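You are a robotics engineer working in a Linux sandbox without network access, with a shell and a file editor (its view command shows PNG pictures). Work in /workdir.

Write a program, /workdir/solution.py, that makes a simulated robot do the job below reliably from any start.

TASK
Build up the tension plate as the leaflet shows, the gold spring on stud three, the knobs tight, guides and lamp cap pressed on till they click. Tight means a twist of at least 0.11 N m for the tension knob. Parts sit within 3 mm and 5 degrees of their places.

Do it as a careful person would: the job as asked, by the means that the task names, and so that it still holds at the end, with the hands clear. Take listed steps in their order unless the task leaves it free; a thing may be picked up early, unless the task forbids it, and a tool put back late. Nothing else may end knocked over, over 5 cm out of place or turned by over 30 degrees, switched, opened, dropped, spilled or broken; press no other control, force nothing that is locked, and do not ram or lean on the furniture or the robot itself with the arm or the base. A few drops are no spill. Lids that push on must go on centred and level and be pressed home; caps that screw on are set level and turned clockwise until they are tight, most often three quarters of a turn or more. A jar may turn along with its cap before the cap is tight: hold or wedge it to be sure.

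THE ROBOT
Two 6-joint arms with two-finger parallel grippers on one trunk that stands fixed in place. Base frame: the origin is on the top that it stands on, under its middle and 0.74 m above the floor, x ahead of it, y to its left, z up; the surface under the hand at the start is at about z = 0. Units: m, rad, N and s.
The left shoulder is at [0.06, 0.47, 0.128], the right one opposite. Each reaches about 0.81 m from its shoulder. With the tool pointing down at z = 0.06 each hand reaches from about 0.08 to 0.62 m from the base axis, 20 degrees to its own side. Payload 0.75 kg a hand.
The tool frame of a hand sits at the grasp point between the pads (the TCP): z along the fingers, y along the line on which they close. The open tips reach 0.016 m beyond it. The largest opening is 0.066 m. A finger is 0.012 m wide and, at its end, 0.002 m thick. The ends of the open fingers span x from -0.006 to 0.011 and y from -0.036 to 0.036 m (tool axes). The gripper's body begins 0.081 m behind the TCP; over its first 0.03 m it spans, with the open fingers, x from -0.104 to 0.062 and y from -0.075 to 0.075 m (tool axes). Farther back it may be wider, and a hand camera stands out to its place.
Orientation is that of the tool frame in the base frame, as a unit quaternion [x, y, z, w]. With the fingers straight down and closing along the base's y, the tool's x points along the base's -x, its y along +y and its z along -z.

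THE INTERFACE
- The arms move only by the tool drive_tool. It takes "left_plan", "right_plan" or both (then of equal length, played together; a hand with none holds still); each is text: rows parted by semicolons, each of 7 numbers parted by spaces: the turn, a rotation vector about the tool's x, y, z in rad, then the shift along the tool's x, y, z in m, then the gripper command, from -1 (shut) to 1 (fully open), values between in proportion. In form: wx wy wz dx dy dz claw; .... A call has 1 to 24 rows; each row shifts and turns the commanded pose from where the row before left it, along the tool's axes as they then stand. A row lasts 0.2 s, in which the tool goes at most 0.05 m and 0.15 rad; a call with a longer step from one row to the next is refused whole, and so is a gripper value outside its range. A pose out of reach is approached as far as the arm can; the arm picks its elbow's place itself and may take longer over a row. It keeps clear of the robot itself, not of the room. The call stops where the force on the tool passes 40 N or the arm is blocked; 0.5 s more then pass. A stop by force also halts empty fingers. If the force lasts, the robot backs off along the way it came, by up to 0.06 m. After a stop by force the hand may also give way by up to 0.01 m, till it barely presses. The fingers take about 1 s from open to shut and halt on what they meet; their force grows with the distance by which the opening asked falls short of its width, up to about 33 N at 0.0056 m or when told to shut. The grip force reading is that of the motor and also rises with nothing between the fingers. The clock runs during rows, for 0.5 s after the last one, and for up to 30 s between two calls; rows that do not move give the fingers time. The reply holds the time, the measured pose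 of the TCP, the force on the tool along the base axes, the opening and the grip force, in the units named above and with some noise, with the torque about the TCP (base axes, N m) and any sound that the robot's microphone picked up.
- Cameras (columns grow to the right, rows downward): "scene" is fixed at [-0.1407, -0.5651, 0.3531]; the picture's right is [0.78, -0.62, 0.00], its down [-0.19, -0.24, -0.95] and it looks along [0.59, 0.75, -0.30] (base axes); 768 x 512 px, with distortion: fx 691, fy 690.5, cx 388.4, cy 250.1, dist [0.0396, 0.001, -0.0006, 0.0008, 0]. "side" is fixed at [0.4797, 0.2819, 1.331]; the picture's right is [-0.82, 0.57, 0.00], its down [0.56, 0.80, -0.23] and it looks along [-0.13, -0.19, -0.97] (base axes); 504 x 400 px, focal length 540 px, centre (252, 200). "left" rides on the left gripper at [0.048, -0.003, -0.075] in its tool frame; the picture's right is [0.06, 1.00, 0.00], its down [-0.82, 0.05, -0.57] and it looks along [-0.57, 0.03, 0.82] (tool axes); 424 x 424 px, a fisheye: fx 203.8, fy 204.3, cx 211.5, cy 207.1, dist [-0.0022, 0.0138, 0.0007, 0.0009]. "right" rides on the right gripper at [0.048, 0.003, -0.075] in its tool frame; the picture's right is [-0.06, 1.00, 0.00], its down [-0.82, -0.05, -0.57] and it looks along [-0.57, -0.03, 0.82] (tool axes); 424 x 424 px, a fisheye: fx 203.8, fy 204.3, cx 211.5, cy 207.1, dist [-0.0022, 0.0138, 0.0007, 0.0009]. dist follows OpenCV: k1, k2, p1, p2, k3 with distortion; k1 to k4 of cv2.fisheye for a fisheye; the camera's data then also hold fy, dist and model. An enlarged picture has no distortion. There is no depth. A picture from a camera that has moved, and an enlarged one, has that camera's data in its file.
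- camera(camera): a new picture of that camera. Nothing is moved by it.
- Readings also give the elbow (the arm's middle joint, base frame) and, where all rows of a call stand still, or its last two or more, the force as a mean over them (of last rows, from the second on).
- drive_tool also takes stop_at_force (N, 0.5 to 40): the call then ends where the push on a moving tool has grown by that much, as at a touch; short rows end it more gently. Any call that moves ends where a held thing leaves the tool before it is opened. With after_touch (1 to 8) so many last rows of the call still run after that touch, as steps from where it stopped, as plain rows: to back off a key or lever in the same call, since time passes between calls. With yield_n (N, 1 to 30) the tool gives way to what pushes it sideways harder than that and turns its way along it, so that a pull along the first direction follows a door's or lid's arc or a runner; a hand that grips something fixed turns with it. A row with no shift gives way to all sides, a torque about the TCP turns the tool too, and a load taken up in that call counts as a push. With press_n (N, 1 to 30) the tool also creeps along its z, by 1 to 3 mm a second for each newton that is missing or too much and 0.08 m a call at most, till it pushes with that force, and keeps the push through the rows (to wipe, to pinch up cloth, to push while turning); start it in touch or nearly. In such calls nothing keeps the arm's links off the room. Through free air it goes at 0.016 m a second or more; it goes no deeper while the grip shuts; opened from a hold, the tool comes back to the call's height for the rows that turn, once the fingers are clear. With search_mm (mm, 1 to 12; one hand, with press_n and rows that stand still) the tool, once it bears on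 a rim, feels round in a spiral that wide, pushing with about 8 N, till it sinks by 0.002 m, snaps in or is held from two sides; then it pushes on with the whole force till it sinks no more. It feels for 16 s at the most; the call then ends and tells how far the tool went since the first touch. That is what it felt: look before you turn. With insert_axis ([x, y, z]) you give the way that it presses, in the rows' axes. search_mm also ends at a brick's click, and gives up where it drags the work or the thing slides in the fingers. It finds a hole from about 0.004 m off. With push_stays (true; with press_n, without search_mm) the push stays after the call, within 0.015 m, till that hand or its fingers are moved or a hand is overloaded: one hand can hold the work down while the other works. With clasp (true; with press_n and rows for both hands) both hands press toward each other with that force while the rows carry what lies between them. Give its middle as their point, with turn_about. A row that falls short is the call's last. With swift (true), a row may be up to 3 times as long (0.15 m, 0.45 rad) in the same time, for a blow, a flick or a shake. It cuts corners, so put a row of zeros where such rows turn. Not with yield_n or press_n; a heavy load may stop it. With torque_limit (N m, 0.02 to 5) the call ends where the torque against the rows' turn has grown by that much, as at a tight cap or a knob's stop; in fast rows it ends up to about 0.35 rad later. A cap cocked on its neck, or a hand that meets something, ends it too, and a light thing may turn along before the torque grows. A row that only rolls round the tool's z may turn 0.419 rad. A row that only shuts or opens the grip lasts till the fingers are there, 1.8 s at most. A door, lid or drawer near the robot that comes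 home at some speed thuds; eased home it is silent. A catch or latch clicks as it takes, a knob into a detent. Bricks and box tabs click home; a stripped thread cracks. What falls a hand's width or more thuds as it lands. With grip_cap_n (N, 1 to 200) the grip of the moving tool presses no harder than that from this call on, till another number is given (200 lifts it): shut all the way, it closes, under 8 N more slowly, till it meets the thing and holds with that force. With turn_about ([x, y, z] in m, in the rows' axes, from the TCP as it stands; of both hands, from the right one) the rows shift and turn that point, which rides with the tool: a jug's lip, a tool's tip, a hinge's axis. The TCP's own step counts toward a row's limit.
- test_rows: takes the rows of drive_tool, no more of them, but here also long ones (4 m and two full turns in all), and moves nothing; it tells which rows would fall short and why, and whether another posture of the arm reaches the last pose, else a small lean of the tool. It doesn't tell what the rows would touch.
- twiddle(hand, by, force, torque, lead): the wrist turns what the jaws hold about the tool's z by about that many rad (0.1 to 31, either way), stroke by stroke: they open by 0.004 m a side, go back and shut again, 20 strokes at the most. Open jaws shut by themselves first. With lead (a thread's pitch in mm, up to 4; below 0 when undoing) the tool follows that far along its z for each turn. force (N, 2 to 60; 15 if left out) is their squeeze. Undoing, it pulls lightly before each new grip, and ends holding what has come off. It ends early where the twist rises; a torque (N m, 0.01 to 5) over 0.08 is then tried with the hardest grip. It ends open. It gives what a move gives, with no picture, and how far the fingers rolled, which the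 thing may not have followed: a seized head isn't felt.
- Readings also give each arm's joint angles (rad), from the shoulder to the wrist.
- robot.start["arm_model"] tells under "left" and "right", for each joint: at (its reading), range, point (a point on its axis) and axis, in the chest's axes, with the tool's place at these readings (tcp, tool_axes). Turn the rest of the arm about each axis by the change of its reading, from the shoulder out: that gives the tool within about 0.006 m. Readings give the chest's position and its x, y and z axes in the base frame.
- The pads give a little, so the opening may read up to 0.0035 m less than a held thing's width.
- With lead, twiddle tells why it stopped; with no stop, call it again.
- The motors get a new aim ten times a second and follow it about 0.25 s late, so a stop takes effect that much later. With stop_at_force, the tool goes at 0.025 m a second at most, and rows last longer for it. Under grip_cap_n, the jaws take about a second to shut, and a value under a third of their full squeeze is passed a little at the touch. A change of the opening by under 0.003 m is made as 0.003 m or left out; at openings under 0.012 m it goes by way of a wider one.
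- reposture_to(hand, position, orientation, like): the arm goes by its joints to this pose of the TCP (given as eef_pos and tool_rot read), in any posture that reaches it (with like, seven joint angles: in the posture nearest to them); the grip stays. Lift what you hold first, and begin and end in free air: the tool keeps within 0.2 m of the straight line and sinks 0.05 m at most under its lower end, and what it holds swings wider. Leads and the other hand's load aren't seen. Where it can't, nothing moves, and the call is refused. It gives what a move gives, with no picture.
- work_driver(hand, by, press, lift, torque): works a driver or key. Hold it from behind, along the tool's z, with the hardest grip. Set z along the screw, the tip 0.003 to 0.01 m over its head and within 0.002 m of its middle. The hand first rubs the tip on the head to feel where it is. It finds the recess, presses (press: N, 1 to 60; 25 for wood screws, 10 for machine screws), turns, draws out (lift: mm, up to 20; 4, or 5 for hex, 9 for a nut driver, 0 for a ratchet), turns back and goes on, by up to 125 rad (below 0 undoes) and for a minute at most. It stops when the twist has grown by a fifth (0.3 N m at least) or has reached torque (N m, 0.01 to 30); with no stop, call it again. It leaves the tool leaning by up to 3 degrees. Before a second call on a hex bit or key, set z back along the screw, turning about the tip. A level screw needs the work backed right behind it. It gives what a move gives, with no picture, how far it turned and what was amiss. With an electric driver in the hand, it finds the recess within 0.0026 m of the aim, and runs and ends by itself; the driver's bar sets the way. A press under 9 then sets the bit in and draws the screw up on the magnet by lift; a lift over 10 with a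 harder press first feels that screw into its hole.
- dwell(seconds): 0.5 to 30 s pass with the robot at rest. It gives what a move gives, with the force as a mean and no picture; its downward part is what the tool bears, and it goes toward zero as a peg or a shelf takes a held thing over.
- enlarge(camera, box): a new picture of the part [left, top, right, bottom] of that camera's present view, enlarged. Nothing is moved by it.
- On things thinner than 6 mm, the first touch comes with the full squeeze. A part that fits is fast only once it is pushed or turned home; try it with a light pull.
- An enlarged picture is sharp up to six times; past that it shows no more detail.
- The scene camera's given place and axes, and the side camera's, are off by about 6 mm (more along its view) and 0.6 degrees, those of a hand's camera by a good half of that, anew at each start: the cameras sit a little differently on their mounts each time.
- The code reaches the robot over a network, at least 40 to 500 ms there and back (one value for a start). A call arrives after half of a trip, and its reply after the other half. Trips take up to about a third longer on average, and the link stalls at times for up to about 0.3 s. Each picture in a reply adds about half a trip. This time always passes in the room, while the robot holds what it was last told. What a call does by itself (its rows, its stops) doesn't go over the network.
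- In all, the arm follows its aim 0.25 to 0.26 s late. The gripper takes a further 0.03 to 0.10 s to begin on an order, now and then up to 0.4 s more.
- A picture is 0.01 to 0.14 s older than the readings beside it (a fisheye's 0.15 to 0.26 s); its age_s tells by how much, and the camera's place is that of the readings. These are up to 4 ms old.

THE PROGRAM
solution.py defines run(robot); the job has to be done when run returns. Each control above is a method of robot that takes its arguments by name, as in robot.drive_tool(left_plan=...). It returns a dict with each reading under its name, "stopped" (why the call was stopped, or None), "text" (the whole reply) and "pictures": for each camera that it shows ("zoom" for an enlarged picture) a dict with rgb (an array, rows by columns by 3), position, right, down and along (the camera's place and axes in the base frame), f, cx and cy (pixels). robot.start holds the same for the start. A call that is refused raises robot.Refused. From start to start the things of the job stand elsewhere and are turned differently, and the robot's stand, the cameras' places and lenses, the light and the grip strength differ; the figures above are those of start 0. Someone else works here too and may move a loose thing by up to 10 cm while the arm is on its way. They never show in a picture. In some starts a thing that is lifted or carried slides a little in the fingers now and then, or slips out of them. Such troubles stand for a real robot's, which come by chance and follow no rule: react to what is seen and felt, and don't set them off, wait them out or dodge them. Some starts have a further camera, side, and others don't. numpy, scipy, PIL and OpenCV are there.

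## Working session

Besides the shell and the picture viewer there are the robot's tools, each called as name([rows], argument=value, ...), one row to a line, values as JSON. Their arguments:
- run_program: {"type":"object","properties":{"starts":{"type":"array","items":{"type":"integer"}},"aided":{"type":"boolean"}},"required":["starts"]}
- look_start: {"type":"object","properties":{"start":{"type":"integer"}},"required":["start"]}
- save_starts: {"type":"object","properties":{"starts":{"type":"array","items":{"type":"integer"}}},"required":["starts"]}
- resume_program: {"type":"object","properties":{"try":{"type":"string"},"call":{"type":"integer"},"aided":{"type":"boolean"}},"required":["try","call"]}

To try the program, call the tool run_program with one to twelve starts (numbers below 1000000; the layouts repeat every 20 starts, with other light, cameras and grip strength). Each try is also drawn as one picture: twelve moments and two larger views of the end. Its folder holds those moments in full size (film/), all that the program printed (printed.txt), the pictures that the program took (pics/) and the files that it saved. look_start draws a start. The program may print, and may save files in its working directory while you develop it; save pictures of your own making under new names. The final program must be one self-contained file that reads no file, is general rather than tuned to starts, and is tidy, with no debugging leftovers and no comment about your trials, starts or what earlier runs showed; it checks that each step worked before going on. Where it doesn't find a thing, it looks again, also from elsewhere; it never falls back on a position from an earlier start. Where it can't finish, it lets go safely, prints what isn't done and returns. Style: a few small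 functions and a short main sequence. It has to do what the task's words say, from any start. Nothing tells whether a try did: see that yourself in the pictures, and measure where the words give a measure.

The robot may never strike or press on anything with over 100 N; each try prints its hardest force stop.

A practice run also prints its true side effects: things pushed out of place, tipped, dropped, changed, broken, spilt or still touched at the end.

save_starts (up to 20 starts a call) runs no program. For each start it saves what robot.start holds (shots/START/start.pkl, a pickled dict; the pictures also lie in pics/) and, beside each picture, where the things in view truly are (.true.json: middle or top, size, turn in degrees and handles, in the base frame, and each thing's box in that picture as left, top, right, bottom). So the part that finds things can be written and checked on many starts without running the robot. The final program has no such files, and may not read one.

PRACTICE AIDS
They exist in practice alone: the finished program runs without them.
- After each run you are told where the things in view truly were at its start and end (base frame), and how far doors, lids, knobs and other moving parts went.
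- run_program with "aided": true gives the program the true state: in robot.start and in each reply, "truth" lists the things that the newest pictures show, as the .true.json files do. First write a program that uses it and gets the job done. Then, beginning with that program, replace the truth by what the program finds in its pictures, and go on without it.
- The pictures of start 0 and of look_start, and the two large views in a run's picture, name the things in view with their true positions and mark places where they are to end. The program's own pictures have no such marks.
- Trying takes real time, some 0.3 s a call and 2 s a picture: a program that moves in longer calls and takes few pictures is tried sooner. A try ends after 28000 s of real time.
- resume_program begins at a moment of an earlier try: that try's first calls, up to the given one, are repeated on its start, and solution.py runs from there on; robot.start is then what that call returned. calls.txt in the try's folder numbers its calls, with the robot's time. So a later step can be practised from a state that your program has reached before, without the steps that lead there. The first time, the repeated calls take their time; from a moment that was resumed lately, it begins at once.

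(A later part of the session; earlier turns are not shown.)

resume_program(try="013_start19", call=82)

```text
start 19: the program ran to its end; ended at 699 s after 228 calls; force stops 1, the hardest at 41 N; side effects: none; picture: runs/023_start19/film.png
truly, at the start (base frame, m): tension plate middle [0.367, 0.161, 0.039], turned -174.0 degrees; felt washer middle [0.289, 0.509, 0.027], turned 0.0 degrees; tension disc middle [0.359, 0.508, 0.029], turned 0.0 degrees; spring seat middle [0.429, 0.508, 0.029], turned 0.0 degrees; spring middle [0.358, -0.086, 0.03], turned 0.0 degrees; felt washer middle [0.289, 0.447, 0.027], turned 0.0 degrees; tension disc middle [0.359, 0.446, 0.029], turned 0.0 degrees; spring seat middle [0.429, 0.446, 0.029], turned 0.0 degrees; spring middle [0.358, 0.038, 0.03], turned 0.0 degrees; felt washer middle [0.289, 0.385, 0.027], turned 0.0 degrees; tension disc middle [0.359, 0.384, 0.029], turned 0.0 degrees; spring seat middle [0.429, 0.384, 0.029], turned 0.0 degrees; spring middle [0.358, -0.024, 0.03], turned 0.0 degrees; tension knob middle [0.428, 0.038, 0.031], turned 0.0 degrees; thread guide middle [0.515, 0.219, 0.013], turned 44.0 degrees; tension knob middle [0.428, -0.024, 0.031], turned 0.0 degrees
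truly, at the end (base frame, m): tension plate middle [0.365, 0.163, 0.039], turned -172.0 degrees; felt washer middle [0.289, 0.508, 0.027], turned 0.0 degrees; tension disc middle [0.359, 0.508, 0.029], turned 0.0 degrees; spring seat middle [0.429, 0.508, 0.029], turned 0.0 degrees; spring middle [0.359, -0.086, 0.03], turned 0.0 degrees; felt washer middle [0.289, 0.446, 0.027], turned 0.0 degrees; tension disc middle [0.359, 0.446, 0.029], turned 0.0 degrees; spring seat middle [0.429, 0.446, 0.029], turned 0.0 degrees; spring middle [0.359, 0.038, 0.03], turned 0.0 degrees; felt washer middle [0.289, 0.384, 0.027], turned 0.0 degrees; tension disc middle [0.359, 0.384, 0.029], turned 0.0 degrees; spring seat middle [0.429, 0.384, 0.029], turned 0.0 degrees; spring middle [0.359, -0.024, 0.03], turned 0.0 degrees; tension knob middle [0.429, 0.038, 0.031], turned 0.0 degrees; thread guide middle [0.369, 0.185, 0.037], turned -9.0 degrees; tension knob middle [0.429, -0.024, 0.031], turned 0.0 degrees
0.63  1.08  1.12  0.41  0.01 -0.  ] 0.33 0.0043
[232 558]   meet right [0.3  0.05 0.23] [ 50.95  17.72  88.63  72.13  46.25 -84.58] [ 47.76   6.06  66.37  17.75  90.09 148.88]
[237 569]    offered [ 4.13  3.46 -2.33 -0.25  0.3  -0.  ] 0.79
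[241 583]   grasp left lean 25 stretch 0.496 moved [-1.09  0.83 -0.35] 0.86
[246 590]    at [ 0.09 -0.19 -0.03] False
[252 606]    load thread guide [ 4.21 -0.94 25.53] change [ 0.06  0.17  0.12 -0.46 -0.32 -0.  ] 0.44 0.0116
real 463.9452805519104 5.755803048
[255 618]    plate [ 0.2  -0.75  0.53  0.78 -0.23  0.09] [0.77 0.32 0.22 0.81]
[255 618]   insert left cost 1.8 stretch 0.448 rim 0.68
[257 620]    plate [-0.15 -0.15  0.3   0.83  0.12  8.13] [0.39 0.08 0.18 0.57]
[258 620]    load thread guide [ 4.23 -1.11 25.24] change [ 0.9  -0.71  0.53 -0.47 -0.1   0.  ] 0.33 0.0116
[264 629]    gate [0.68 0.15 5.37] tilt [ 0.31 -0.1 ]
[265 631]    down [0.4  0.09 4.99] of 8.1 [-0.8, 0.6, -0.5] STOP
[268 635]    plate [-0.09  0.06 -0.27  0.19  1.39 -1.1 ] [0.43 0.11 0.15 0.65]
[269 635]    load thread guide [ 5.27 -1.92 25.18] change [-0.15 -1.15  0.15 -1.76  0.83  0.  ] 0.27 0.0116
[275 644]    gate [ 0.39 -0.78  5.18] tilt [ 0.5  -0.51]
[276 646]    down [-0.68 -0.52  4.89] of 7.7 [-0.1, 0.7, 0.5] STOP
[279 650]    plate [ 0.2  -0.63  0.45  1.64  0.08 -7.46] [0.72 0.08 0.16 0.68]
[280 650]    load thread guide [ 3.02 -0.73 24.29] change [ 2.57  0.8   1.19  1.61 -0.55 -0.  ] 0.24 0.0116
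[286 659]    gate [0.13 0.05 2.8 ] tilt [-2.03  1.3 ]
[288 662]    down [ 0.13 -0.63 -1.04] of 6.4 [0.7, -0.2, -0.2] STOP
[291 666]    plate [ 1.08 -0.88 -0.49 -1.94 -0.31 26.34] [0.84 0.05 0.19 0.7 ]
[292 666]    load thread guide [ 3.78 -1.01 24.19] change [ 0.11 -0.44  0.36  0.45 -2.07 -0.  ] 0.3 0.0116
[298 676]    gate [1.32 0.7  5.61] tilt [-1.11  2.53]
[301 680]    down [ -1.79 -14.16  -6.95] of 6.6 [-1.0, 0.9, -0.3] STOP
press 12 682.9 tips [381.72 182.79  31.49] F [-4.5, 3.4, 12.4] open 0.0116 grip 33.3 []
press 18 685.3 tips [381.89 182.77  31.53] F [-5.5, 4.7, 17.8] open 0.0116 grip 32.8 []
press 24 687.7 tips [381.95 182.66  31.56] F [-7.9, 7.0, 24.6] open 0.0116 grip 33.6 []
press 30 690.1 tips [382.09 182.55  31.47] F [-9.9, 9.3, 28.3] open 0.0116 grip 33.6 []
unload 692.5 tips [379.18 185.05  31.58] F [-1.7, 1.4, 0.5] open 0.0116 grip 32.9 []
[309 698]    plate [-0.25 -0.31 -0.02 -1.78  0.06  0.6 ] [0.97 0.24 0.35 0.95]
[310 698]   inspect thread guide [-0.2   0.04  2.3  -0.05 -0.58 -0.  ] 0.05
real 696.8637385368347 6.378601774
```

```bash
cd /workdir; cut -c1-230 runs/023_start19/printed.txt
```

```text
[86 250] measured thread guide spot [236.81  13.44  20.  ] foot [247.46   1.93  12.62] axis [-0.66  0.75  0.03] [0.21 0.49]
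[86 250]  route 2.0 right -90 left 0 least 2.0
[91 268]   grasp right lean 0 stretch 0.519 moved [-0.52  1.79  0.78] 0.59
[97 277]    at [-1.02 -0.15 -1.01] False
[100 282]    load thread guide [ 3.97 -1.41  9.95] change [-0.95 -1.88  1.48  0.08  0.   -0.  ] 0.33 0.0046
[103 291]    load thread guide [ 3.91 -1.02  8.83] change [-0.44  0.56  0.85  0.29  0.16  0.  ] 0.46 0.0043
[103 291]   meet right [0.3  0.05 0.23] [ 50.93  17.21  88.98  71.81  46.06 -84.72] [ 48.45   6.07  65.92  16.99  89.96 149.26]
[108 302]    offered [ 0.81  3.65  0.16 -0.69  0.02  0.  ] 0.75
[112 314]   grasp left lean 24 stretch 0.502 moved [-1.73 -0.08  0.06] 0.81
[118 324]    at [-1.33 -0.06 -1.55] False
[124 340]    load thread guide [ 5.92  0.34 24.95] change [-0.16  1.1  -0.52  0.18 -0.29  0.  ] 0.47 0.0112
real 92.15754771232605 2.545384992
[126 343]    plate [-0.02 -0.01 -0.29 -0.79  2.77 -0.45] [0.69 0.86 0.31 0.16]
[126 343]   insert left cost 3.8 stretch 0.4 rim 0.76
[128 346]    plate [-0.08 -0.46  0.01  0.45  0.36  1.29] [0.54 0.84 0.   0.  ]
[129 346]    load thread guide [ 5.82  0.28 25.08] change [ 0.79  0.29 -0.15 -0.07 -0.58  0.  ] 0.42 0.0116
[135 355]    gate [-0.12  1.46  0.92] tilt [ 0.16 -0.38]
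[136 357]    down [-0.06  1.48  0.89] of 8.0 [-0.4, 0.2, 0.4] STOP
[139 361]    plate [ 0.04  0.19 -0.    0.22  0.17  0.46] [0.54 0.84 0.   0.  ]
[140 361]    load thread guide [ 5.66  0.35 25.41] change [ 0.78  0.45 -0.17 -0.01 -0.21 -0.  ] 0.49 0.0116
[146 371]    gate [-0.32 -0.15  1.15] tilt [-0.13  0.3 ]
[149 375]    down [ 0.34 -0.49 -4.47] of 8.2 [-0.1, -0.4, 0.3] STOP
[152 379]    plate [ 0.08  0.11  0.    0.2   0.14 -0.58] [0.54 0.84 0.   0.  ]
[153 379]    load thread guide [ 5.3   0.05 26.01] change [ 0.64 -0.06 -0.08 -0.76 -0.28 -0.  ] 0.47 0.0116
[159 389]    gate [-1.    0.37  0.96] tilt [-1.26 -0.26]
[162 393]    down [ 0.51  0.1  -4.7 ] of 8.8 [0.2, 1.0, 1.0] STOP
[165 398]    plate [ 0.01 -0.02  0.    0.51  0.38  0.24] [0.51 0.86 0.   0.  ]
[166 398]    load thread guide [ 5.36  0.29 26.49] change [ 0.21  0.33 -0.13  0.53  0.81 -0.  ] 0.44 0.0116
[171 406]    gate [0.17 0.24 1.24] tilt [-0.49  1.28]
[174 410]    down [ 0.22  0.24 -5.33] of 9.1 [0.3, -0.7, 0.1] STOP
press 12 412.5 tips [317.47 191.49  34.67] F [-3.2, 2.5, 9.9] open 0.0116 grip 32.4 []
press 18 414.9 tips [317.67 190.64  34.05] F [-4.7, 4.4, 19.3] open 0.0116 grip 32.9 []
press 24 417.4 tips [318.3  190.1   33.23] F [-6.8, 7.6, 24.2] open 0.0116 grip 33.2 []
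press 30 420.1 tips [318.82 189.03  30.89] F [0.0, -0.4, 0.6] open 0.0116 grip 33.3 ['stopped in row 8 (left hand): the force on the tool passed its limit at 41 N (the readings are from after the stop); the commanded pose is now t
unload 422.5 tips [318.82 189.03  30.89] F [-1.4, 1.8, 2.0] open 0.0116 grip 33.1 []
[182 428]    plate [-0.37  0.3  -0.34  0.39  0.51  0.52] [0.81 0.84 0.24 0.  ]
[183 428]   inspect thread guide [ 0.18 -0.45 -0.59 -1.37 -1.21  0.  ] 0.51
real 336.01938223838806 3.179384183
[188 440] measured thread guide spot [518.07 217.35  20.  ] foot [534.11 224.76  13.95] axis [-0.74 -0.67  0.  ] [0.2 0.7]
[188 440]  route inf left -70 right -180 least 12.1
[192 456]  relay 12 22.6 left -70 [ 0.5   0.87  0.    0.13 -0.09  0.01]
[196 470]   grasp left lean 25 stretch 0.468 moved [ 0.2  -0.15 -0.31] 0.65
[201 478]    at [-0.13  0.03  0.55] False
[204 483]    load thread guide [ 4.37 -1.34 18.42] change [-0.06 -1.61  0.16  0.12 -0.07 -0.  ] 0.37 0.004
[208 497]    load thread guide [ 4.36 -1.54 18.5 ] change [ 0.16  0.2  -0.16 -0.04  0.21  0.  ] 0.33 0.004
[209 502]    touch [133.87 -98.71   6.83] [-0.4, -0.9, 0.9] STOP
[210 503]    touch [ 134.84 -100.62    6.88] [-0.2, 0.8, 4.1] None
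[218 526] measured thread guide spot [141.38 -88.87   6.61] foot [129.61 -96.35   9.93] axis [ 0.48  0.88 -0.01] [0.29 0.62]
[218 526]  route 0.0 right -90 left 0 least 0.0
[221 536]   grasp right lean 0 stretch 0.396 moved [-0.3   0.39 -0.09] 0.64
[226 544]    at [ 0.26  0.06 -0.55] False
[229 549]    load thread guide [ 4.31 -1.86 10.7 ] change [-0.6  -1.67  0.66  0.13 -0.05  0.  ] 0.29 0.0043
[232 558]    load thread guide [ 3.97 -1.1   9.26] change [-0.63  1.08  1.12  0.41  0.01 -0.  ] 0.33 0.0043
[232 558]   meet right [0.3  0.05 0.23] [ 50.95  17.72  88.63  72.13  46.25 -84.58] [ 47.76   6.06  66.37  17.75  90.09 148.88]
[237 569]    offered [ 4.13  3.46 -2.33 -0.25  0.3  -0.  ] 0.79
[241 583]   grasp left lean 25 stretch 0.496 moved [-1.09  0.83 -0.35] 0.86
[246 590]    at [ 0.09 -0.19 -0.03] False
[252 606]    load thread guide [ 4.21 -0.94 25.53] change [ 0.06  0.17  0.12 -0.46 -0.32 -0.  ] 0.44 0.0116
real 463.9452805519104 5.755803048
[255 618]    plate [ 0.2  -0.75  0.53  0.78 -0.23  0.09] [0.77 0.32 0.22 0.81]
[255 618]   insert left cost 1.8 stretch 0.448 rim 0.68
[257 620]    plate [-0.15 -0.15  0.3   0.83  0.12  8.13] [0.39 0.08 0.18 0.57]
[258 620]    load thread guide [ 4.23 -1.11 25.24] change [ 0.9  -0.71  0.53 -0.47 -0.1   0.  ] 0.33 0.0116
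[264 629]    gate [0.68 0.15 5.37] tilt [ 0.31 -0.1 ]
[265 631]    down [0.4  0.09 4.99] of 8.1 [-0.8, 0.6, -0.5] STOP
[268 635]    plate [-0.09  0.06 -0.27  0.19  1.39 -1.1 ] [0.43 0.11 0.15 0.65]
[269 635]    load thread guide [ 5.27 -1.92 25.18] change [-0.15 -1.15  0.15 -1.76  0.83  0.  ] 0.27 0.0116
[275 644]    gate [ 0.39 -0.78  5.18] tilt [ 0.5  -0.51]
[276 646]    down [-0.68 -0.52  4.89] of 7.7 [-0.1, 0.7, 0.5] STOP
[279 650]    plate [ 0.2  -0.63  0.45  1.64  0.08 -7.46] [0.72 0.08 0.16 0.68]
[280 650]    load thread guide [ 3.02 -0.73 24.29] change [ 2.57  0.8   1.19  1.61 -0.55 -0.  ] 0.24 0.0116
[286 659]    gate [0.13 0.05 2.8 ] tilt [-2.03  1.3 ]
[288 662]    down [ 0.13 -0.63 -1.04] of 6.4 [0.7, -0.2, -0.2] STOP
[291 666]    plate [ 1.08 -0.88 -0.49 -1.94 -0.31 26.34] [0.84 0.05 0.19 0.7 ]
[292 666]    load thread guide [ 3.78 -1.01 24.19] change [ 0.11 -0.44  0.36  0.45 -2.07 -0.  ] 0.3 0.0116
[298 676]    gate [1.32 0.7  5.61] tilt [-1.11  2.53]
[301 680]    down [ -1.79 -14.16  -6.95] of 6.6 [-1.0, 0.9, -0.3] STOP
press 12 682.9 tips [381.72 182.79  31.49] F [-4.5, 3.4, 12.4] open 0.0116 grip 33.3 []
press 18 685.3 tips [381.89 182.77  31.53] F [-5.5, 4.7, 17.8] open 0.0116 grip 32.8 []
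press 24 687.7 tips [381.95 182.66  31.56] F [-7.9, 7.0, 24.6] open 0.0116 grip 33.6 []
press 30 690.1 tips [382.09 182.55  31.47] F [-9.9, 9.3, 28.3] open 0.0116 grip 33.6 []
unload 692.5 tips [379.18 185.05  31.58] F [-1.7, 1.4, 0.5] open 0.0116 grip 32.9 []
[309 698]    plate [-0.25 -0.31 -0.02 -1.78  0.06  0.6 ] [0.97 0.24 0.35 0.95]
[310 698]   inspect thread guide [-0.2   0.04  2.3  -0.05 -0.58 -0.  ] 0.05
real 696.8637385368347 6.378601774
```

```bash
cd /workdir; ls; wc -l dev/*.py; cat build.sh; cat dev/a_geom.py
```

```text
__pycache__
build.sh
dev
pics
runs
shots
solution.py
start0
tmp
   98 dev/a_geom.py
  291 dev/b_arm.py
  127 dev/c_fit.py
  104 dev/d_calib.py
  192 dev/e_parts.py
   11 dev/exp1.py
   37 dev/exp2.py
   13 dev/exp3.py
   27 dev/exp4.py
   65 dev/exp5.py
   43 dev/exp6.py
   11 dev/exp7.py
   22 dev/exp8.py
   25 dev/exp9.py
  145 dev/f_plan.py
  211 dev/g_hand.py
   65 dev/h_job.py
   61 dev/kin0.py
  107 dev/kin1.py
   16 dev/vis0.py
   59 dev/vis1.py
   76 dev/x_dbg.py
   16 dev/y_exp.py
 1822 total
#!/bin/bash
cat dev/[a-h]_*.py dev/x_dbg.py "$@" > solution.py && python3 -m py_compile solution.py
from collections import namedtuple
from itertools import product

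import cv2
import numpy as np
from scipy.spatial.transform import Rotation

UP = np.array([0., 0., 1.])
DOWN = np.diag([-1., 1., -1.])      # tool axes with the fingers straight down
GRIP = np.array([.0034, 0., .016])  # middle of the fingertips in the tool frame
YAWS = np.arange(-12, 12) * np.pi / 12


# ---------------------------------------------------------------- geometry

def frame(R=None, p=(0, 0, 0)):
    T = np.eye(4)
    if R is not None:
        T[:3, :3] = R
    T[:3, 3] = p
    return T


def rot(v):
    return cv2.Rodrigues(np.asarray(v, float))[0]


def rotvec(R):
    return Rotation.from_matrix(R).as_rotvec()


def inv(T):
    return frame(T[:3, :3].T, -T[:3, :3].T @ T[:3, 3])


def carry(T, points):
    """Points given in the frame T, in its parent's frame; T may be a stack of poses."""
    if T.ndim > 2:
        return points @ T[..., :3, :3].swapaxes(-1, -2) + T[..., None, :3, 3]
    return np.asarray(points) @ T[:3, :3].T + T[:3, 3]


def nudge(T, x):
    """T shifted by x[:3] and turned by x[3:] in its own axes."""
    return T @ frame(rot(x[3:6]), x[:3])


def gap(A, B):
    """The nudge that takes A to B."""
    D = inv(A) @ B
    return np.r_[D[:3, 3], rotvec(D[:3, :3])]


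def raised(T, height):
    return frame(p=UP * height) @ T


def turned(T, v, about):
    """T turned by the base-frame rotation vector v about a base-frame point."""
    R = rot(v)
    return frame(R, about - R @ about) @ T


def unit(v):
    return v / (np.linalg.norm(v, axis=-1, keepdims=True) + 1e-12)


def angle(a, b):
    return np.arctan2(np.linalg.norm(np.cross(a, b)), np.dot(a, b))


def flat_distance(a, b):
    return np.linalg.norm((np.asarray(a) - b)[..., :2], axis=-1)


def hanging(p, yaw=0., pitch=0.):
    """Tool pose with the fingers down at p."""
    return frame(rot(UP * yaw) @ DOWN @ rot([0, pitch, 0]), p)


def cube(middle, half):
    return middle + half * np.array(list(product((-1, 1), repeat=3)))


def spread(shift, turn):
    """Covariance of a pose that is uncertain by these shifts and turns."""
    return np.diag(np.r_[np.ones(3) * shift, np.ones(3) * turn] ** 2)


def solve(residual, x, steps=4):
    """Gauss-Newton on a vector of residuals; returns x and its information matrix."""
    for _ in range(steps):
        r = residual(x)
        J = np.array([(residual(x + 1e-6 * e) - r) / 1e-6 for e in np.eye(len(x))]).T
        x = x - np.linalg.solve(J.T @ J, J.T @ r)
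    return x, J.T @ J
```

```bash
cd /workdir; cat dev/b_arm.py
```

```text
# ---------------------------------------------------------------- pictures

class View:
    """One picture of a hand camera, with the joint readings it was taken at."""

    def __init__(self, arm, picture):
        self.arm, self.lens = arm, picture
        self.rgb = cv2.GaussianBlur(picture['rgb'].astype(np.float32), (0, 0), .6)
        self.read = arm.ik(camera_pose(picture) @ inv(arm.given_mount), arm.read)

    @property
    def tool(self):
        return self.arm.fk(self.read + self.arm.offset)

    @property
    def eye(self):
        return self.tool @ self.arm.mount

    def sample(self, uv, image=None):
        image = self.rgb if image is None else image
        at = np.asarray(uv, np.float32).reshape(-1, uv.shape[-2], 2)
        out = cv2.remap(image, at[..., 0], at[..., 1], cv2.INTER_CUBIC, borderMode=cv2.BORDER_REPLICATE)
        return out.reshape(uv.shape[:-1] + image.shape[2:])

    def shows(self, P):
        uv = project(self.lens, P)
        size = np.array(self.rgb.shape[1::-1])
        return np.all((uv > 4) & (uv < size - 5), axis=-1) & (unit(P)[..., 2] > .5)

    def plan(self, T, xs, ys):
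        """The picture spread on the xy plane of the base-frame pose T, and where it is valid."""
        X, Y = np.meshgrid(xs, ys)
        P = carry(inv(self.eye) @ T, np.dstack([X, Y, 0 * X]))
        return self.sample(project(self.lens, P)), self.shows(P)


def camera_pose(picture):
    axes = np.array([picture['right'], picture['down'], picture['along']]).T
    return frame(Rotation.from_matrix(axes).as_matrix(), picture['position'])


def project(lens, P):
    """Pixels of camera-frame points."""
    centre = [lens['cx'], lens['cy']]
    if lens.get('model') != 'fisheye':
        return P[..., :2] / np.maximum(P[..., 2:], 1e-6) * lens['f'] + centre
    r = np.linalg.norm(P[..., :2], axis=-1, keepdims=True) + 1e-12
    t = np.arctan2(r, P[..., 2:])
    t = t * (1 + sum(k * t ** (2 * i + 2) for i, k in enumerate(lens['dist'])))
    return P[..., :2] / r * t * [lens['f'], lens['fy']] + centre


# ---------------------------------------------------------------- arms

JOINTS = [0, 1, 3, 4, 5, 6]
SLACK = np.array([4, 10, 5, 4, 3, 5]) * 1e-3  # how far friction lets each joint trail its command
UPPER_ARM, FOREARM, HAND = .3058, .3, .2
STRETCH = .599                                 # longest distance from shoulder to wrist
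SAFE = .125                                    # TCP height at which a held part clears the work
BODY = np.array([[x, y, z] for z in (-.081, -.14) for side in (-1, 1) for x, y in
                 [(-.104, .03 * side), (-.07, .03 * side), (-.03, .075 * side), (.03, .075 * side), (.062, .03 * side),
                  (.083 * side - .021, 0)]])
FINGERS = np.array([GRIP + [(.005 + .25 * back) * i, (.016 + .4 * back) * j, -back]
                    for back in (.012, .026, .04, .055, .07) for i in (-1, 1) for j in (-1, 0, 1)])


def room_around(T):
    """How far the gripper's body stays from the leaflets, the trunk, the bench and the clutter at its ends."""
    x, y, z = np.moveaxis(carry(T, BODY), -1, 0)
    return np.min([.53 + .25 * z - x, np.hypot(x, y) - .06, z - .035, np.maximum(.33 - np.abs(y), z - .07)], (0, -1))


class Arm:
    """An arm, moved in true poses: its readings corrected by the calibrated joint offsets."""

    def __init__(self, robot, side):
        self.robot, self.side, self.sign = robot, side, 1 if side == 'left' else -1
        model, chest = robot.start['arm_model'][side], np.array(robot.start['chest position'])
        self.home = np.array(model['at'])[JOINTS]
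        self.points = np.array(model['point'])[JOINTS] + chest
        self.axes = unit(np.array(model['axis'])[JOINTS])
        self.limits = np.array(model['range'])[JOINTS]
        axes = Rotation.from_matrix(np.array(model['tool_axes']).T).as_matrix()
        self.home_tool = frame(axes, model['tcp'] + chest)
        self.shoulder = self.points[1]
        self.mirror = np.array([-self.sign, 1, 1, -self.sign, 1, -self.sign])
        self.lens = robot.start['pictures'][side]
        self.given_mount = self.mount = inv(self.home_tool) @ camera_pose(self.lens)
        self.offset, self.lead, self.claw = np.zeros(6), np.zeros(6), 1.
        self.load = None
        self.note(robot.start)

    def fk(self, q, jacobian=False):
        T, axes, points = np.eye(4), [], []
        for axis, point, turn in zip(self.axes, self.points, q - self.home):
            axes.append(T[:3, :3] @ axis)
            points.append(carry(T, point))
            R = rot(axis * turn)
            T = T @ frame(R, point - R @ point)
        T = T @ self.home_tool
        if not jacobian:
            return T
        return T, np.vstack([np.cross(axes, T[:3, 3] - points).T, np.transpose(axes)])

    def ik(self, T, q):
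        for _ in range(60):
            F, J = self.fk(q, True)
            miss = np.r_[T[:3, 3] - F[:3, 3], rotvec(T[:3, :3] @ F[:3, :3].T)]
            if np.abs(miss).max() < 1e-6:
                break
            step = np.linalg.solve(J.T @ J + 1e-7 * np.eye(6), J.T @ miss)
            q = q + step * min(1, .3 / np.abs(step).max())
        return q

    def wrist(self, T):
        return T[..., :3, 3] - HAND * T[..., :3, 2] - self.shoulder

    def leaned(self, T, reach=STRETCH, about=GRIP):
        """T, leaned about one of its points just so far that the wrist is within reach of the shoulder."""
        tips = carry(T, about)
        for _ in range(200):
            if np.linalg.norm(self.wrist(T)) <= reach:
                break
            T = turned(T, .004 * unit(np.cross(T[:3, 2], tips - self.shoulder)), tips)
        return T

    def rough_postures(self, poses):
        """The elbow-up joint angles of an ideal arm for a stack of poses."""
        x, y, z = self.wrist(poses).T
        bend = np.arccos(np.clip((x * x + y * y + z * z - UPPER_ARM ** 2 - FOREARM ** 2) / (2 * UPPER_ARM * FOREARM), -1, 1))
        heading = np.arctan2(y, x)
        pitch = np.arctan2(np.hypot(x, y), z) + np.arctan2(UPPER_ARM * np.sin(bend), FOREARM + UPPER_ARM * np.cos(bend))
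        M = Rotation.from_euler('ZY', np.c_[heading, pitch]).inv().as_matrix() @ poses[:, :3, :3]
        return np.c_[heading, pitch - bend - .196, bend + .196, np.arctan2(M[:, 1, 2], M[:, 0, 2]),
                     np.arccos(np.clip(M[:, 2, 2], -1, 1)), np.arctan2(M[:, 2, 1], -M[:, 2, 0])] * self.mirror

    def allows(self, q, margin):
        read = q - self.offset
        inside = np.all((read > self.limits[:, 0] + margin) & (read < self.limits[:, 1] - margin), axis=-1)
        return inside & (q[..., 4] > .15 + margin) & (np.abs(q[..., 3]) < 2.1 - margin)

    def posture(self, T):
        """The joint angles for T, or None if it is out of reach."""
        if np.linalg.norm(self.wrist(T)) > STRETCH + 1e-4:
            return None
        q = self.ik(T, self.rough_postures(T[None])[0])
        return q if self.allows(q, .03) and np.abs(gap(self.fk(q), T)).max() < 1e-4 else None

    def strain(self, poses):
        """How hard each pose is for this arm: 0 is easy, and it is infinite out of reach."""
        stretch, q = np.linalg.norm(self.wrist(poses), axis=-1), self.rough_postures(poses)
        cost = np.maximum(stretch - .54, 0) / .01 + np.maximum(.8 - q[:, 4], 0) / .08
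        return np.where((stretch < .588) & self.allows(q, .25), cost, np.inf)

    def note(self, reply):
        self.reply = reply
        T = frame(Rotation.from_quat(self.reading('tool_rot')).as_matrix(), self.reading('eef_pos'))
        self.read = self.ik(T, np.array(self.reading('joint angles'))[JOINTS])

    def reading(self, name):
        return self.reply[f'{self.side}_{name}']

    @property
    def q(self):
        return self.read + self.offset

    @property
    def pose(self):
        return self.fk(self.q)

    def push(self, way=-UP):
        """The force with which the hand bears this way."""
        return -way @ self.reading('ft_force')

    def drive(self, rows, hold=0, **options):
        """Play rows of (turn, shift) and then stand still for `hold` rows."""
        rows = list(rows) + [np.zeros(6)] * hold
        plan = ';'.join(' '.join(f'{x:.4f}' for x in (*row, self.claw)) for row in rows)
        self.note(self.robot.drive_tool(**{f'{self.side}_plan': plan}, **options))
        return self.reply['stopped']

    def follow(self, path, **options):
        """Go through a list of postures, leading each joint by its friction."""
        for first in range(0, len(path), 22):
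            command, last, lead, rows = self.fk(self.read + self.lead), self.read, self.lead.copy(), []
            for q in path[first:first + 22]:
                q = q - self.offset
                lead += np.clip(4 * np.abs(q - last) / SLACK, 0, 1) * (.9 * SLACK * np.sign(q - last) - lead)
                step, last = gap(command, self.fk(q + lead)), q
                step = np.round(step / max(1, np.linalg.norm(step[:3]) / .049, np.linalg.norm(step[3:]) / .148), 4)
                command = nudge(command, step)
                rows.append(np.roll(step, 3))
            stopped = self.drive(rows, hold=2 * (first + 22 >= len(path)), **options)
            self.lead = np.clip(last + lead - self.read, -SLACK, SLACK) * (not stopped)
            if stopped:
                return stopped

    def line(self, start, goal):
        """Postures that take the TCP straight from one posture to another."""
        a, b = self.fk(start)[:3, 3], self.fk(goal)[:3, 3]
        turn = np.abs(goal - start)
        n = int(max(np.linalg.norm(b - a) / .03, turn.sum() / .17, turn.max() / .09)) + 1
        path = []
        for t in np.arange(1, n) / n:
            q = start + (goal - start) * t
            path.append(self.ik(self.leaned(frame(self.fk(q)[:3, :3], a + (b - a) * t)), q))
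        return path + [goal]

    def path(self, *poses):
        """Postures that lead through the poses on straight lines."""
        path = [self.q]
        for T in poses:
            q = self.posture(self.leaned(T))
            if q is None:
                raise Trouble(f'a pose is out of the {self.side} arm\'s reach')
            path += self.line(path[-1], q)
        return path[1:]

    def move(self, *poses):
        self.must(self.follow(self.path(*poses)))

    def travel(self, T):
        """Go to T by way of a height that clears everything on the bench."""
        here = self.pose
        ends = [raised(P, max(SAFE - P[2, 3], 0)) for P in (here, T)]
        path = self.path(*ends, T)
        if min(room_around(self.fk(q)) for q in path) < min(0, room_around(here), room_around(T)) - .002:
            inner = [frame(P[:3, :3], np.clip(P[:3, 3], [.23, -1, .17], [.4, 1, 1])) for P in ends]
            path = self.path(ends[0], *inner, ends[1], T)
        self.must(self.follow(path))

    def must(self, stopped):
        if stopped:
            raise Trouble(f'the {self.side} arm was {stopped}')

    def shift(self, by, rows=1, hold=1, **options):
        """Move the TCP by a small base-frame vector without any commanded turn."""
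        _, true = self.fk(self.q, True)
        T, read = self.fk(self.read, True)
        turn = np.linalg.solve(np.vstack([true[:3], read[3:]]), np.r_[by, 0, 0, 0])
        step = T[:3, :3].T @ read[:3] @ turn
        aim = self.read + self.lead + turn
        steps = np.diff(np.round(np.outer(np.arange(rows + 1) / rows, step), 4), axis=0)
        stopped = self.drive([np.r_[0, 0, 0, s] for s in steps], hold, **options)
        self.lead = np.clip(aim - self.read, -SLACK, SLACK) * (not stopped)
        return stopped

    def close_in(self, point, goal, gaps, force=None, way=-UP):
        """Bring a point of the tool frame along `way` to each of these gaps (mm) from the goal, steering as it goes.
        Tells whether it met a resistance of this force."""
        free, options = self.push(way), {'stop_at_force': force} if force else {}
        for left in gaps:
            miss = goal - carry(self.pose, point)
            ahead, aside = max(miss @ way - left / 1000, 0), miss - way * (miss @ way)
            if ahead > .0006 or np.linalg.norm(aside) > .0007:
                if self.shift(way * ahead + .7 * aside, rows=2, **options) or self.push(way) - free > (force or 15):
                    return True
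        return False

    def roll(self, by, step=.4, **options):
        rows = int(abs(by) / step) + 1
        return self.drive([np.r_[0, 0, by / rows, 0, 0, 0]] * rows, hold=2, **options)

    def withdraw(self, by):
        """Leave along a base-frame vector, slowly at first."""
        self.move(*(frame(p=by * t) @ self.pose for t in (.04, .08, .14, .22, .35, .6, 1)))

    def set_jaws(self, opening, force=200):
        self.claw = float(np.clip(opening / .033 - 1, -1, 1))
        self.drive([], hold=7, grip_cap_n=force)
        return self.reading('opening')

    def park(self):
        rest = hanging([.3, .45 * self.sign, .26])
        if np.linalg.norm(gap(self.pose, rest)[:3]) > .03:
            self.travel(rest)

    def look(self, points=None, margin=6):
        """A picture: the whole view, or enlarged on these base-frame points."""
        if points is None:
            return View(self, self.robot.camera(camera=self.side)['pictures'][self.side])
        uv = project(self.lens, carry(inv(self.pose @ self.mount), points))
        middle, half = (uv.min(0) + uv.max(0)) / 2, max(np.ptp(uv, axis=0).max() / 2 + margin, 30)
        box = np.clip([*(middle - half), *(middle + half)], 0, 424)
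        return View(self, self.robot.enlarge(camera=self.side, box=box.tolist())['pictures']['zoom'])


class Trouble(Exception):
    """A step did not go as planned."""
```

```bash
cd /workdir; cat dev/c_fit.py dev/d_calib.py
```

```text
# ---------------------------------------------------------------- fitting shapes to pictures

def edge_normals(view, T, points, tangents):
    uv = project(view.lens, carry(T, points))
    along = unit(project(view.lens, carry(T, points + 1e-5 * tangents)) - uv)
    return uv, np.c_[-along[:, 1], along[:, 0]]


def fit_edges(view, T, edges, strength, doubt, windows, swell=.1):
    """Refine the camera-frame pose T of a shape on the edges seen near its outline.

    edges(T) gives outline points and tangents, strength(inner, outer) rates a colour step, doubt is the
    covariance of T and swell how many pixels too large or small the shape may look. Returns the pose,
    its covariance and, for each outline point, whether an edge lies on it."""
    start, x, prior = T, np.zeros(7), np.linalg.cholesky(np.linalg.inv(doubt)).T
    for window in windows:
        points, tangents = edges(T)
        uv, normals = edge_normals(view, T, points, tangents)
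        s = np.arange(-window - 2, window + 2.01, .5)
        colours = view.sample(uv[:, None] + (s[None, :, None] + x[6]) * normals[:, None])
        rating = strength(colours[:, :-4], colours[:, 4:])
        best = np.clip((rating * (1 - .3 * (s[2:-2] / window) ** 2)).argmax(1), 1, len(s) - 6)
        a, m, c = (rating[np.arange(len(best)), best + k] for k in (-1, 0, 1))
        reach = x[6] + s[best + 2] + .25 * np.clip((a - c) / np.minimum(a - 2 * m + c, -1e-6), -2, 2)
        found = (m > 1) & (m >= np.maximum(a, c)) & view.shows(carry(T, points))
        seen = uv + normals * reach[:, None]

        def miss(x):
            return ((project(view.lens, carry(nudge(start, x), points)) - seen) * normals).sum(1) + x[6]

        for scale in (window / 2, window / 4, window / 6, window / 6):
            weight = found / np.sqrt(1 + (miss(x) / scale) ** 2) / (window / 3)
            x, information = solve(lambda x: np.r_[miss(x) * weight, prior @ x[:6], x[6] / swell], x, 1)
        T = nudge(start, x)
    return T, np.linalg.inv(information)[:6, :6], found & (np.abs(miss(x)) < windows[-1] / 3)


def finger_edges(opening):
    """The end and the far edge of both pads, in the tool frame."""
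    points, tangents, t = [], [], np.linspace(.15, .85, 14)[:, None]
    for side in (-1, 1):
        y = side * (opening / 2 - .0001)
        corners = np.array([[.0083, y, .016], [-.0015, y, .016], [-.0049, y + side * .0009, .006]])
        for a, b in zip(corners, corners[1:]):
            points.append(a + (b - a) * t)
            tangents.append(np.tile(side * (b - a), (len(t), 1)))
    return np.vstack(points), unit(np.vstack(tangents))


def finger_step(inner, outer):
    return np.log((outer.max(-1) + 10) / (inner.max(-1) + 10)) / .15


def measure_mount(arm):
    """Find where the hand's camera truly sits from the fingertips it sees."""
    points, tangents = finger_edges(arm.reading('opening'))
    view, T = arm.look(carry(arm.pose, points), 20), inv(arm.given_mount)
    normals = 4 * edge_normals(view, T, points, tangents)[1]
    shifts = np.mgrid[-10:11, -10:11, -14:15:2].reshape(3, -1).T * .001
    uv = project(view.lens, carry(T, points) + shifts[:, None])
    score = np.clip(finger_step(view.sample(uv - normals), view.sample(uv + normals)), 0, 5).mean(1)
    T = frame(p=shifts[score.argmax()]) @ T
    T, _, on = fit_edges(view, T, lambda _: (points, tangents), finger_step, spread(.005, 1e-5), (6, 4, 2, 2))
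    if on.reshape(4, -1).mean(1).min() > .6:
        arm.mount = inv(T)
        return True
    return False


# ---------------------------------------------------------------- the plate

PLATE_TOP, PLATE_HALF, PLATE_WALL = .030, np.array([.115, .06]), .022
STUDS = np.array([[-.078, .018, 0], [-.012, .018, 0], [.054, .018, 0]])
HOLES = np.array([[-.078, -.036, 0], [-.012, -.036, 0], [.054, -.036, 0]])
LAMP = np.array([.096, -.032, 0])
STUD_HEIGHT = .042


def plate_outline():
    corners = np.array([[-1, -1, 0], [1, -1, 0], [1, 1, 0], [-1, 1, 0], [-1, -1, 0]]) * [*PLATE_HALF, 0]
    points, tangents = [], []
    for a, b in zip(corners, corners[1:]):
        steps = np.arange(.005, np.linalg.norm(b - a) - .004, .003)[:, None]
        points.append(a + unit(b - a) * steps)
        tangents.append(np.tile(unit(b - a), (len(steps), 1)))
    return np.vstack(points), np.vstack(tangents)


RIM, RIM_ALONG = plate_outline()


def plate_step(inner, outer):
    pale = (inner[..., 2] > .66 * inner[..., 0]) & (inner[..., 2] > 60)
    return (inner[..., 2] - outer[..., 2]) / 8 * (pale & (outer.max(-1) > .3 * inner.max(-1)))


def search_plate(view, centre, span, yaws):
    """The best score and place for a pale rectangle of the plate's size on darker wood."""
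    grid = np.arange(-span - .15, span + .15, .003)
    rgb, valid = view.plan(frame(p=[*centre[:2], PLATE_TOP]), grid, grid)
    pale = np.clip((rgb[..., 2] / (rgb[..., 0] + 1) - .7) / .08, -1, 1) * (valid & (rgb.max(2) > 55))
    X, Y = np.meshgrid(*[np.arange(-47, 48) * .003] * 2)
    best = (-1, 0, 0, 0)
    for yaw in yaws:
        out = np.maximum(np.abs(X * np.cos(yaw) + Y * np.sin(yaw)) - PLATE_HALF[0],
                         np.abs(Y * np.cos(yaw) - X * np.sin(yaw)) - PLATE_HALF[1])
        inner, outer = (out < 0) * (1 + 2. * (out > -.012)), (out > 0) & (out < .014)
        pattern = (.6 * inner / inner.sum() - .4 * outer / outer.sum()).astype(np.float32)
        _, score, _, (i, j) = cv2.minMaxLoc(cv2.matchTemplate(pale.astype(np.float32), pattern, cv2.TM_CCORR))
        best = max(best, (score, centre[0] + grid[i + 47], centre[1] + grid[j + 47], yaw))
    return best[0], frame(rot(UP * best[3]), [best[1], best[2], PLATE_TOP])


def fit_plate(view, plate, doubt=spread((.02, .02, .01), .07), windows=(12, 12, 8, 5, 3, 2, 1.5, 1.5)):
    """The plate's camera-frame pose, its covariance and the share of each side that was seen."""
    T, doubt, on = fit_edges(view, inv(view.eye) @ plate, lambda _: (RIM, RIM_ALONG), plate_step, doubt, windows)
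    sides = [on[RIM_ALONG @ d > .5].mean() for d in ([1, 0, 0], [0, 1, 0], [-1, 0, 0], [0, -1, 0])]
    return T, doubt, np.array(sides)


def right_way_round(view, T):
    """T or its half turn, whichever has the dark holes and lamp stub where they belong."""
    marks = np.vstack([HOLES, LAMP, LAMP + UP * .005])
    options = [T, T @ frame(rot(UP * np.pi))]
    return min(options, key=lambda T: view.sample(project(view.lens, carry(T, marks))).mean())


# ---------------------------------------------------------------- calibration

STATIONS = [(.27, .45), (.41, .45), (.41, .26), (.27, .26), (.27, .07), (.39, .08)]


def sweep(arm):
    """Pictures of this arm's half of the bench."""
    views = []
    for x, y in STATIONS:
        arm.travel(hanging([x, y * arm.sign, .21], pitch=-.2))
        views.append(arm.look())
    return views


def viewpoints(arm, plate):
    """Postures from which the arm's camera sees the whole plate past its fingers."""
    rng, found = np.random.default_rng(0), []
    for _ in range(30000):
        lean = np.r_[rng.normal(0, .35, 2), 0]
        p = plate[:3, 3] * [1, 1, 0] + rng.uniform([-.2, -.3, .14], [.1, .3, .26])
        T = turned(hanging(p, rng.uniform(-np.pi, np.pi)), lean, p)
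        P = carry(inv(T @ arm.mount) @ plate, RIM[::8])
        u, v = (project(arm.lens, P) - [arm.lens['cx'], arm.lens['cy']]).T
        clear = (np.hypot(u, v) < 185) & ((v < -42) | (np.abs(u) < 45))
        if carry(T, BODY)[:, 2].min() > .125 and clear.mean() > .9 and np.linalg.norm(lean) < .7 and P[:, 2].mean() < .33 and room_around(T) > .035:
            q = arm.posture(T)
            if q is not None and np.linalg.norm(arm.wrist(T)) < .59:
                found.append(q)
            if len(found) == 60:
                break
    return found


class Calibration:
    """Joint offsets and camera mounts of both arms and the plate's pose, fitted to views of the plate."""
    ARM = np.array([.05] * 6 + [.0004, .0004, .001] + [.007] * 3)
    SPREAD = np.r_[ARM, ARM, .05, .05, .002, .01, .01, .3]

    def __init__(self, arms, plate):
        self.arms, self.first_plate, self.plate = arms, plate, plate
        self.mounts = [arm.mount for arm in arms]
        self.x, self.information, self.sights = np.zeros(30), np.diag(self.SPREAD ** -2.), []

    def parts(self, x, arm):
        k = self.arms.index(arm)
        mount = nudge(frame(p=GRIP), x[12 * k + 6:12 * k + 12]) @ frame(p=-GRIP) @ self.mounts[k]
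        return x[12 * k:12 * k + 6], mount, nudge(self.first_plate, x[24:])

    def predict(self, x, arm, read):
        offset, mount, plate = self.parts(x, arm)
        return inv(arm.fk(read + offset) @ mount) @ plate

    def doubt(self, arm, read):
        """Covariance of the plate's pose as this arm would see it."""
        T = self.predict(self.x, arm, read)
        J = np.array([gap(T, self.predict(self.x + 1e-6 * e, arm, read)) / 1e-6 for e in np.eye(30)]).T
        return J @ np.linalg.solve(self.information, J.T)

    def misses(self, x):
        return [weight @ gap(T, self.predict(x, arm, read)) for arm, read, T, weight in self.sights]

    def add(self, view):
        """Take in a view if it shows all four sides of the plate."""
        yaw = np.arctan2(self.plate[1, 0], self.plate[0, 0])
        _, guess = search_plate(view, self.plate[:3, 3], .06, yaw + np.arange(-.2, .21, .04))
        for start in (self.plate, guess):
            T, doubt, sides = fit_plate(view, start)
            if sides.min() > .4 and sides.mean() > .7:
                break
        else:
            return False
        noise = .5 * doubt + spread(.0002, .001)
        self.sights.append((view.arm, view.read, T, np.linalg.cholesky(np.linalg.inv(noise)).T))
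        view.arm.white = np.median(view.sample(project(view.lens, carry(T, .9 * RIM))), axis=0)
        trust = np.ones(len(self.sights))
        for _ in range(3):
            self.x, self.information = solve(
                lambda x: np.r_[(np.array(self.misses(x)) * trust[:, None]).ravel(), x / self.SPREAD], self.x, 1)
            trust = 1 / np.sqrt(1 + np.square(self.misses(self.x)).sum(1) / 30)
        for arm in self.arms:
            arm.offset, arm.mount, self.plate = self.parts(self.x, arm)
        return True

    def extend(self, arm, count=8):
        """Look at the plate from the postures in which the arm is known least."""
        options, noise = viewpoints(arm, self.plate), spread(.0003, .002)
        while count and options:
            gain = [np.linalg.slogdet(self.doubt(arm, q - arm.offset) + noise)[1] for q in options]
            arm.travel(arm.fk(options.pop(int(np.argmax(gain)))))
            count -= self.add(arm.look(carry(self.plate, RIM), 25))
        if count:
            raise Trouble('the plate could not be seen well enough to calibrate')


def find_plate(views):
    """The plate's pose from the view that shows it best, or None."""
    found = [(*search_plate(v, [.33, .05], .36, np.arange(0, np.pi, .06)), v) for v in views]
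    for score, plate, view in sorted(found, key=lambda f: -f[0]):
        T, _, sides = fit_plate(view, plate)
        if score > .35 and sides.min() > .3:
            P = view.eye @ right_way_round(view, T)
            return frame(rot(UP * np.arctan2(P[1, 0], P[0, 0])), [P[0, 3], P[1, 3], PLATE_TOP])
```

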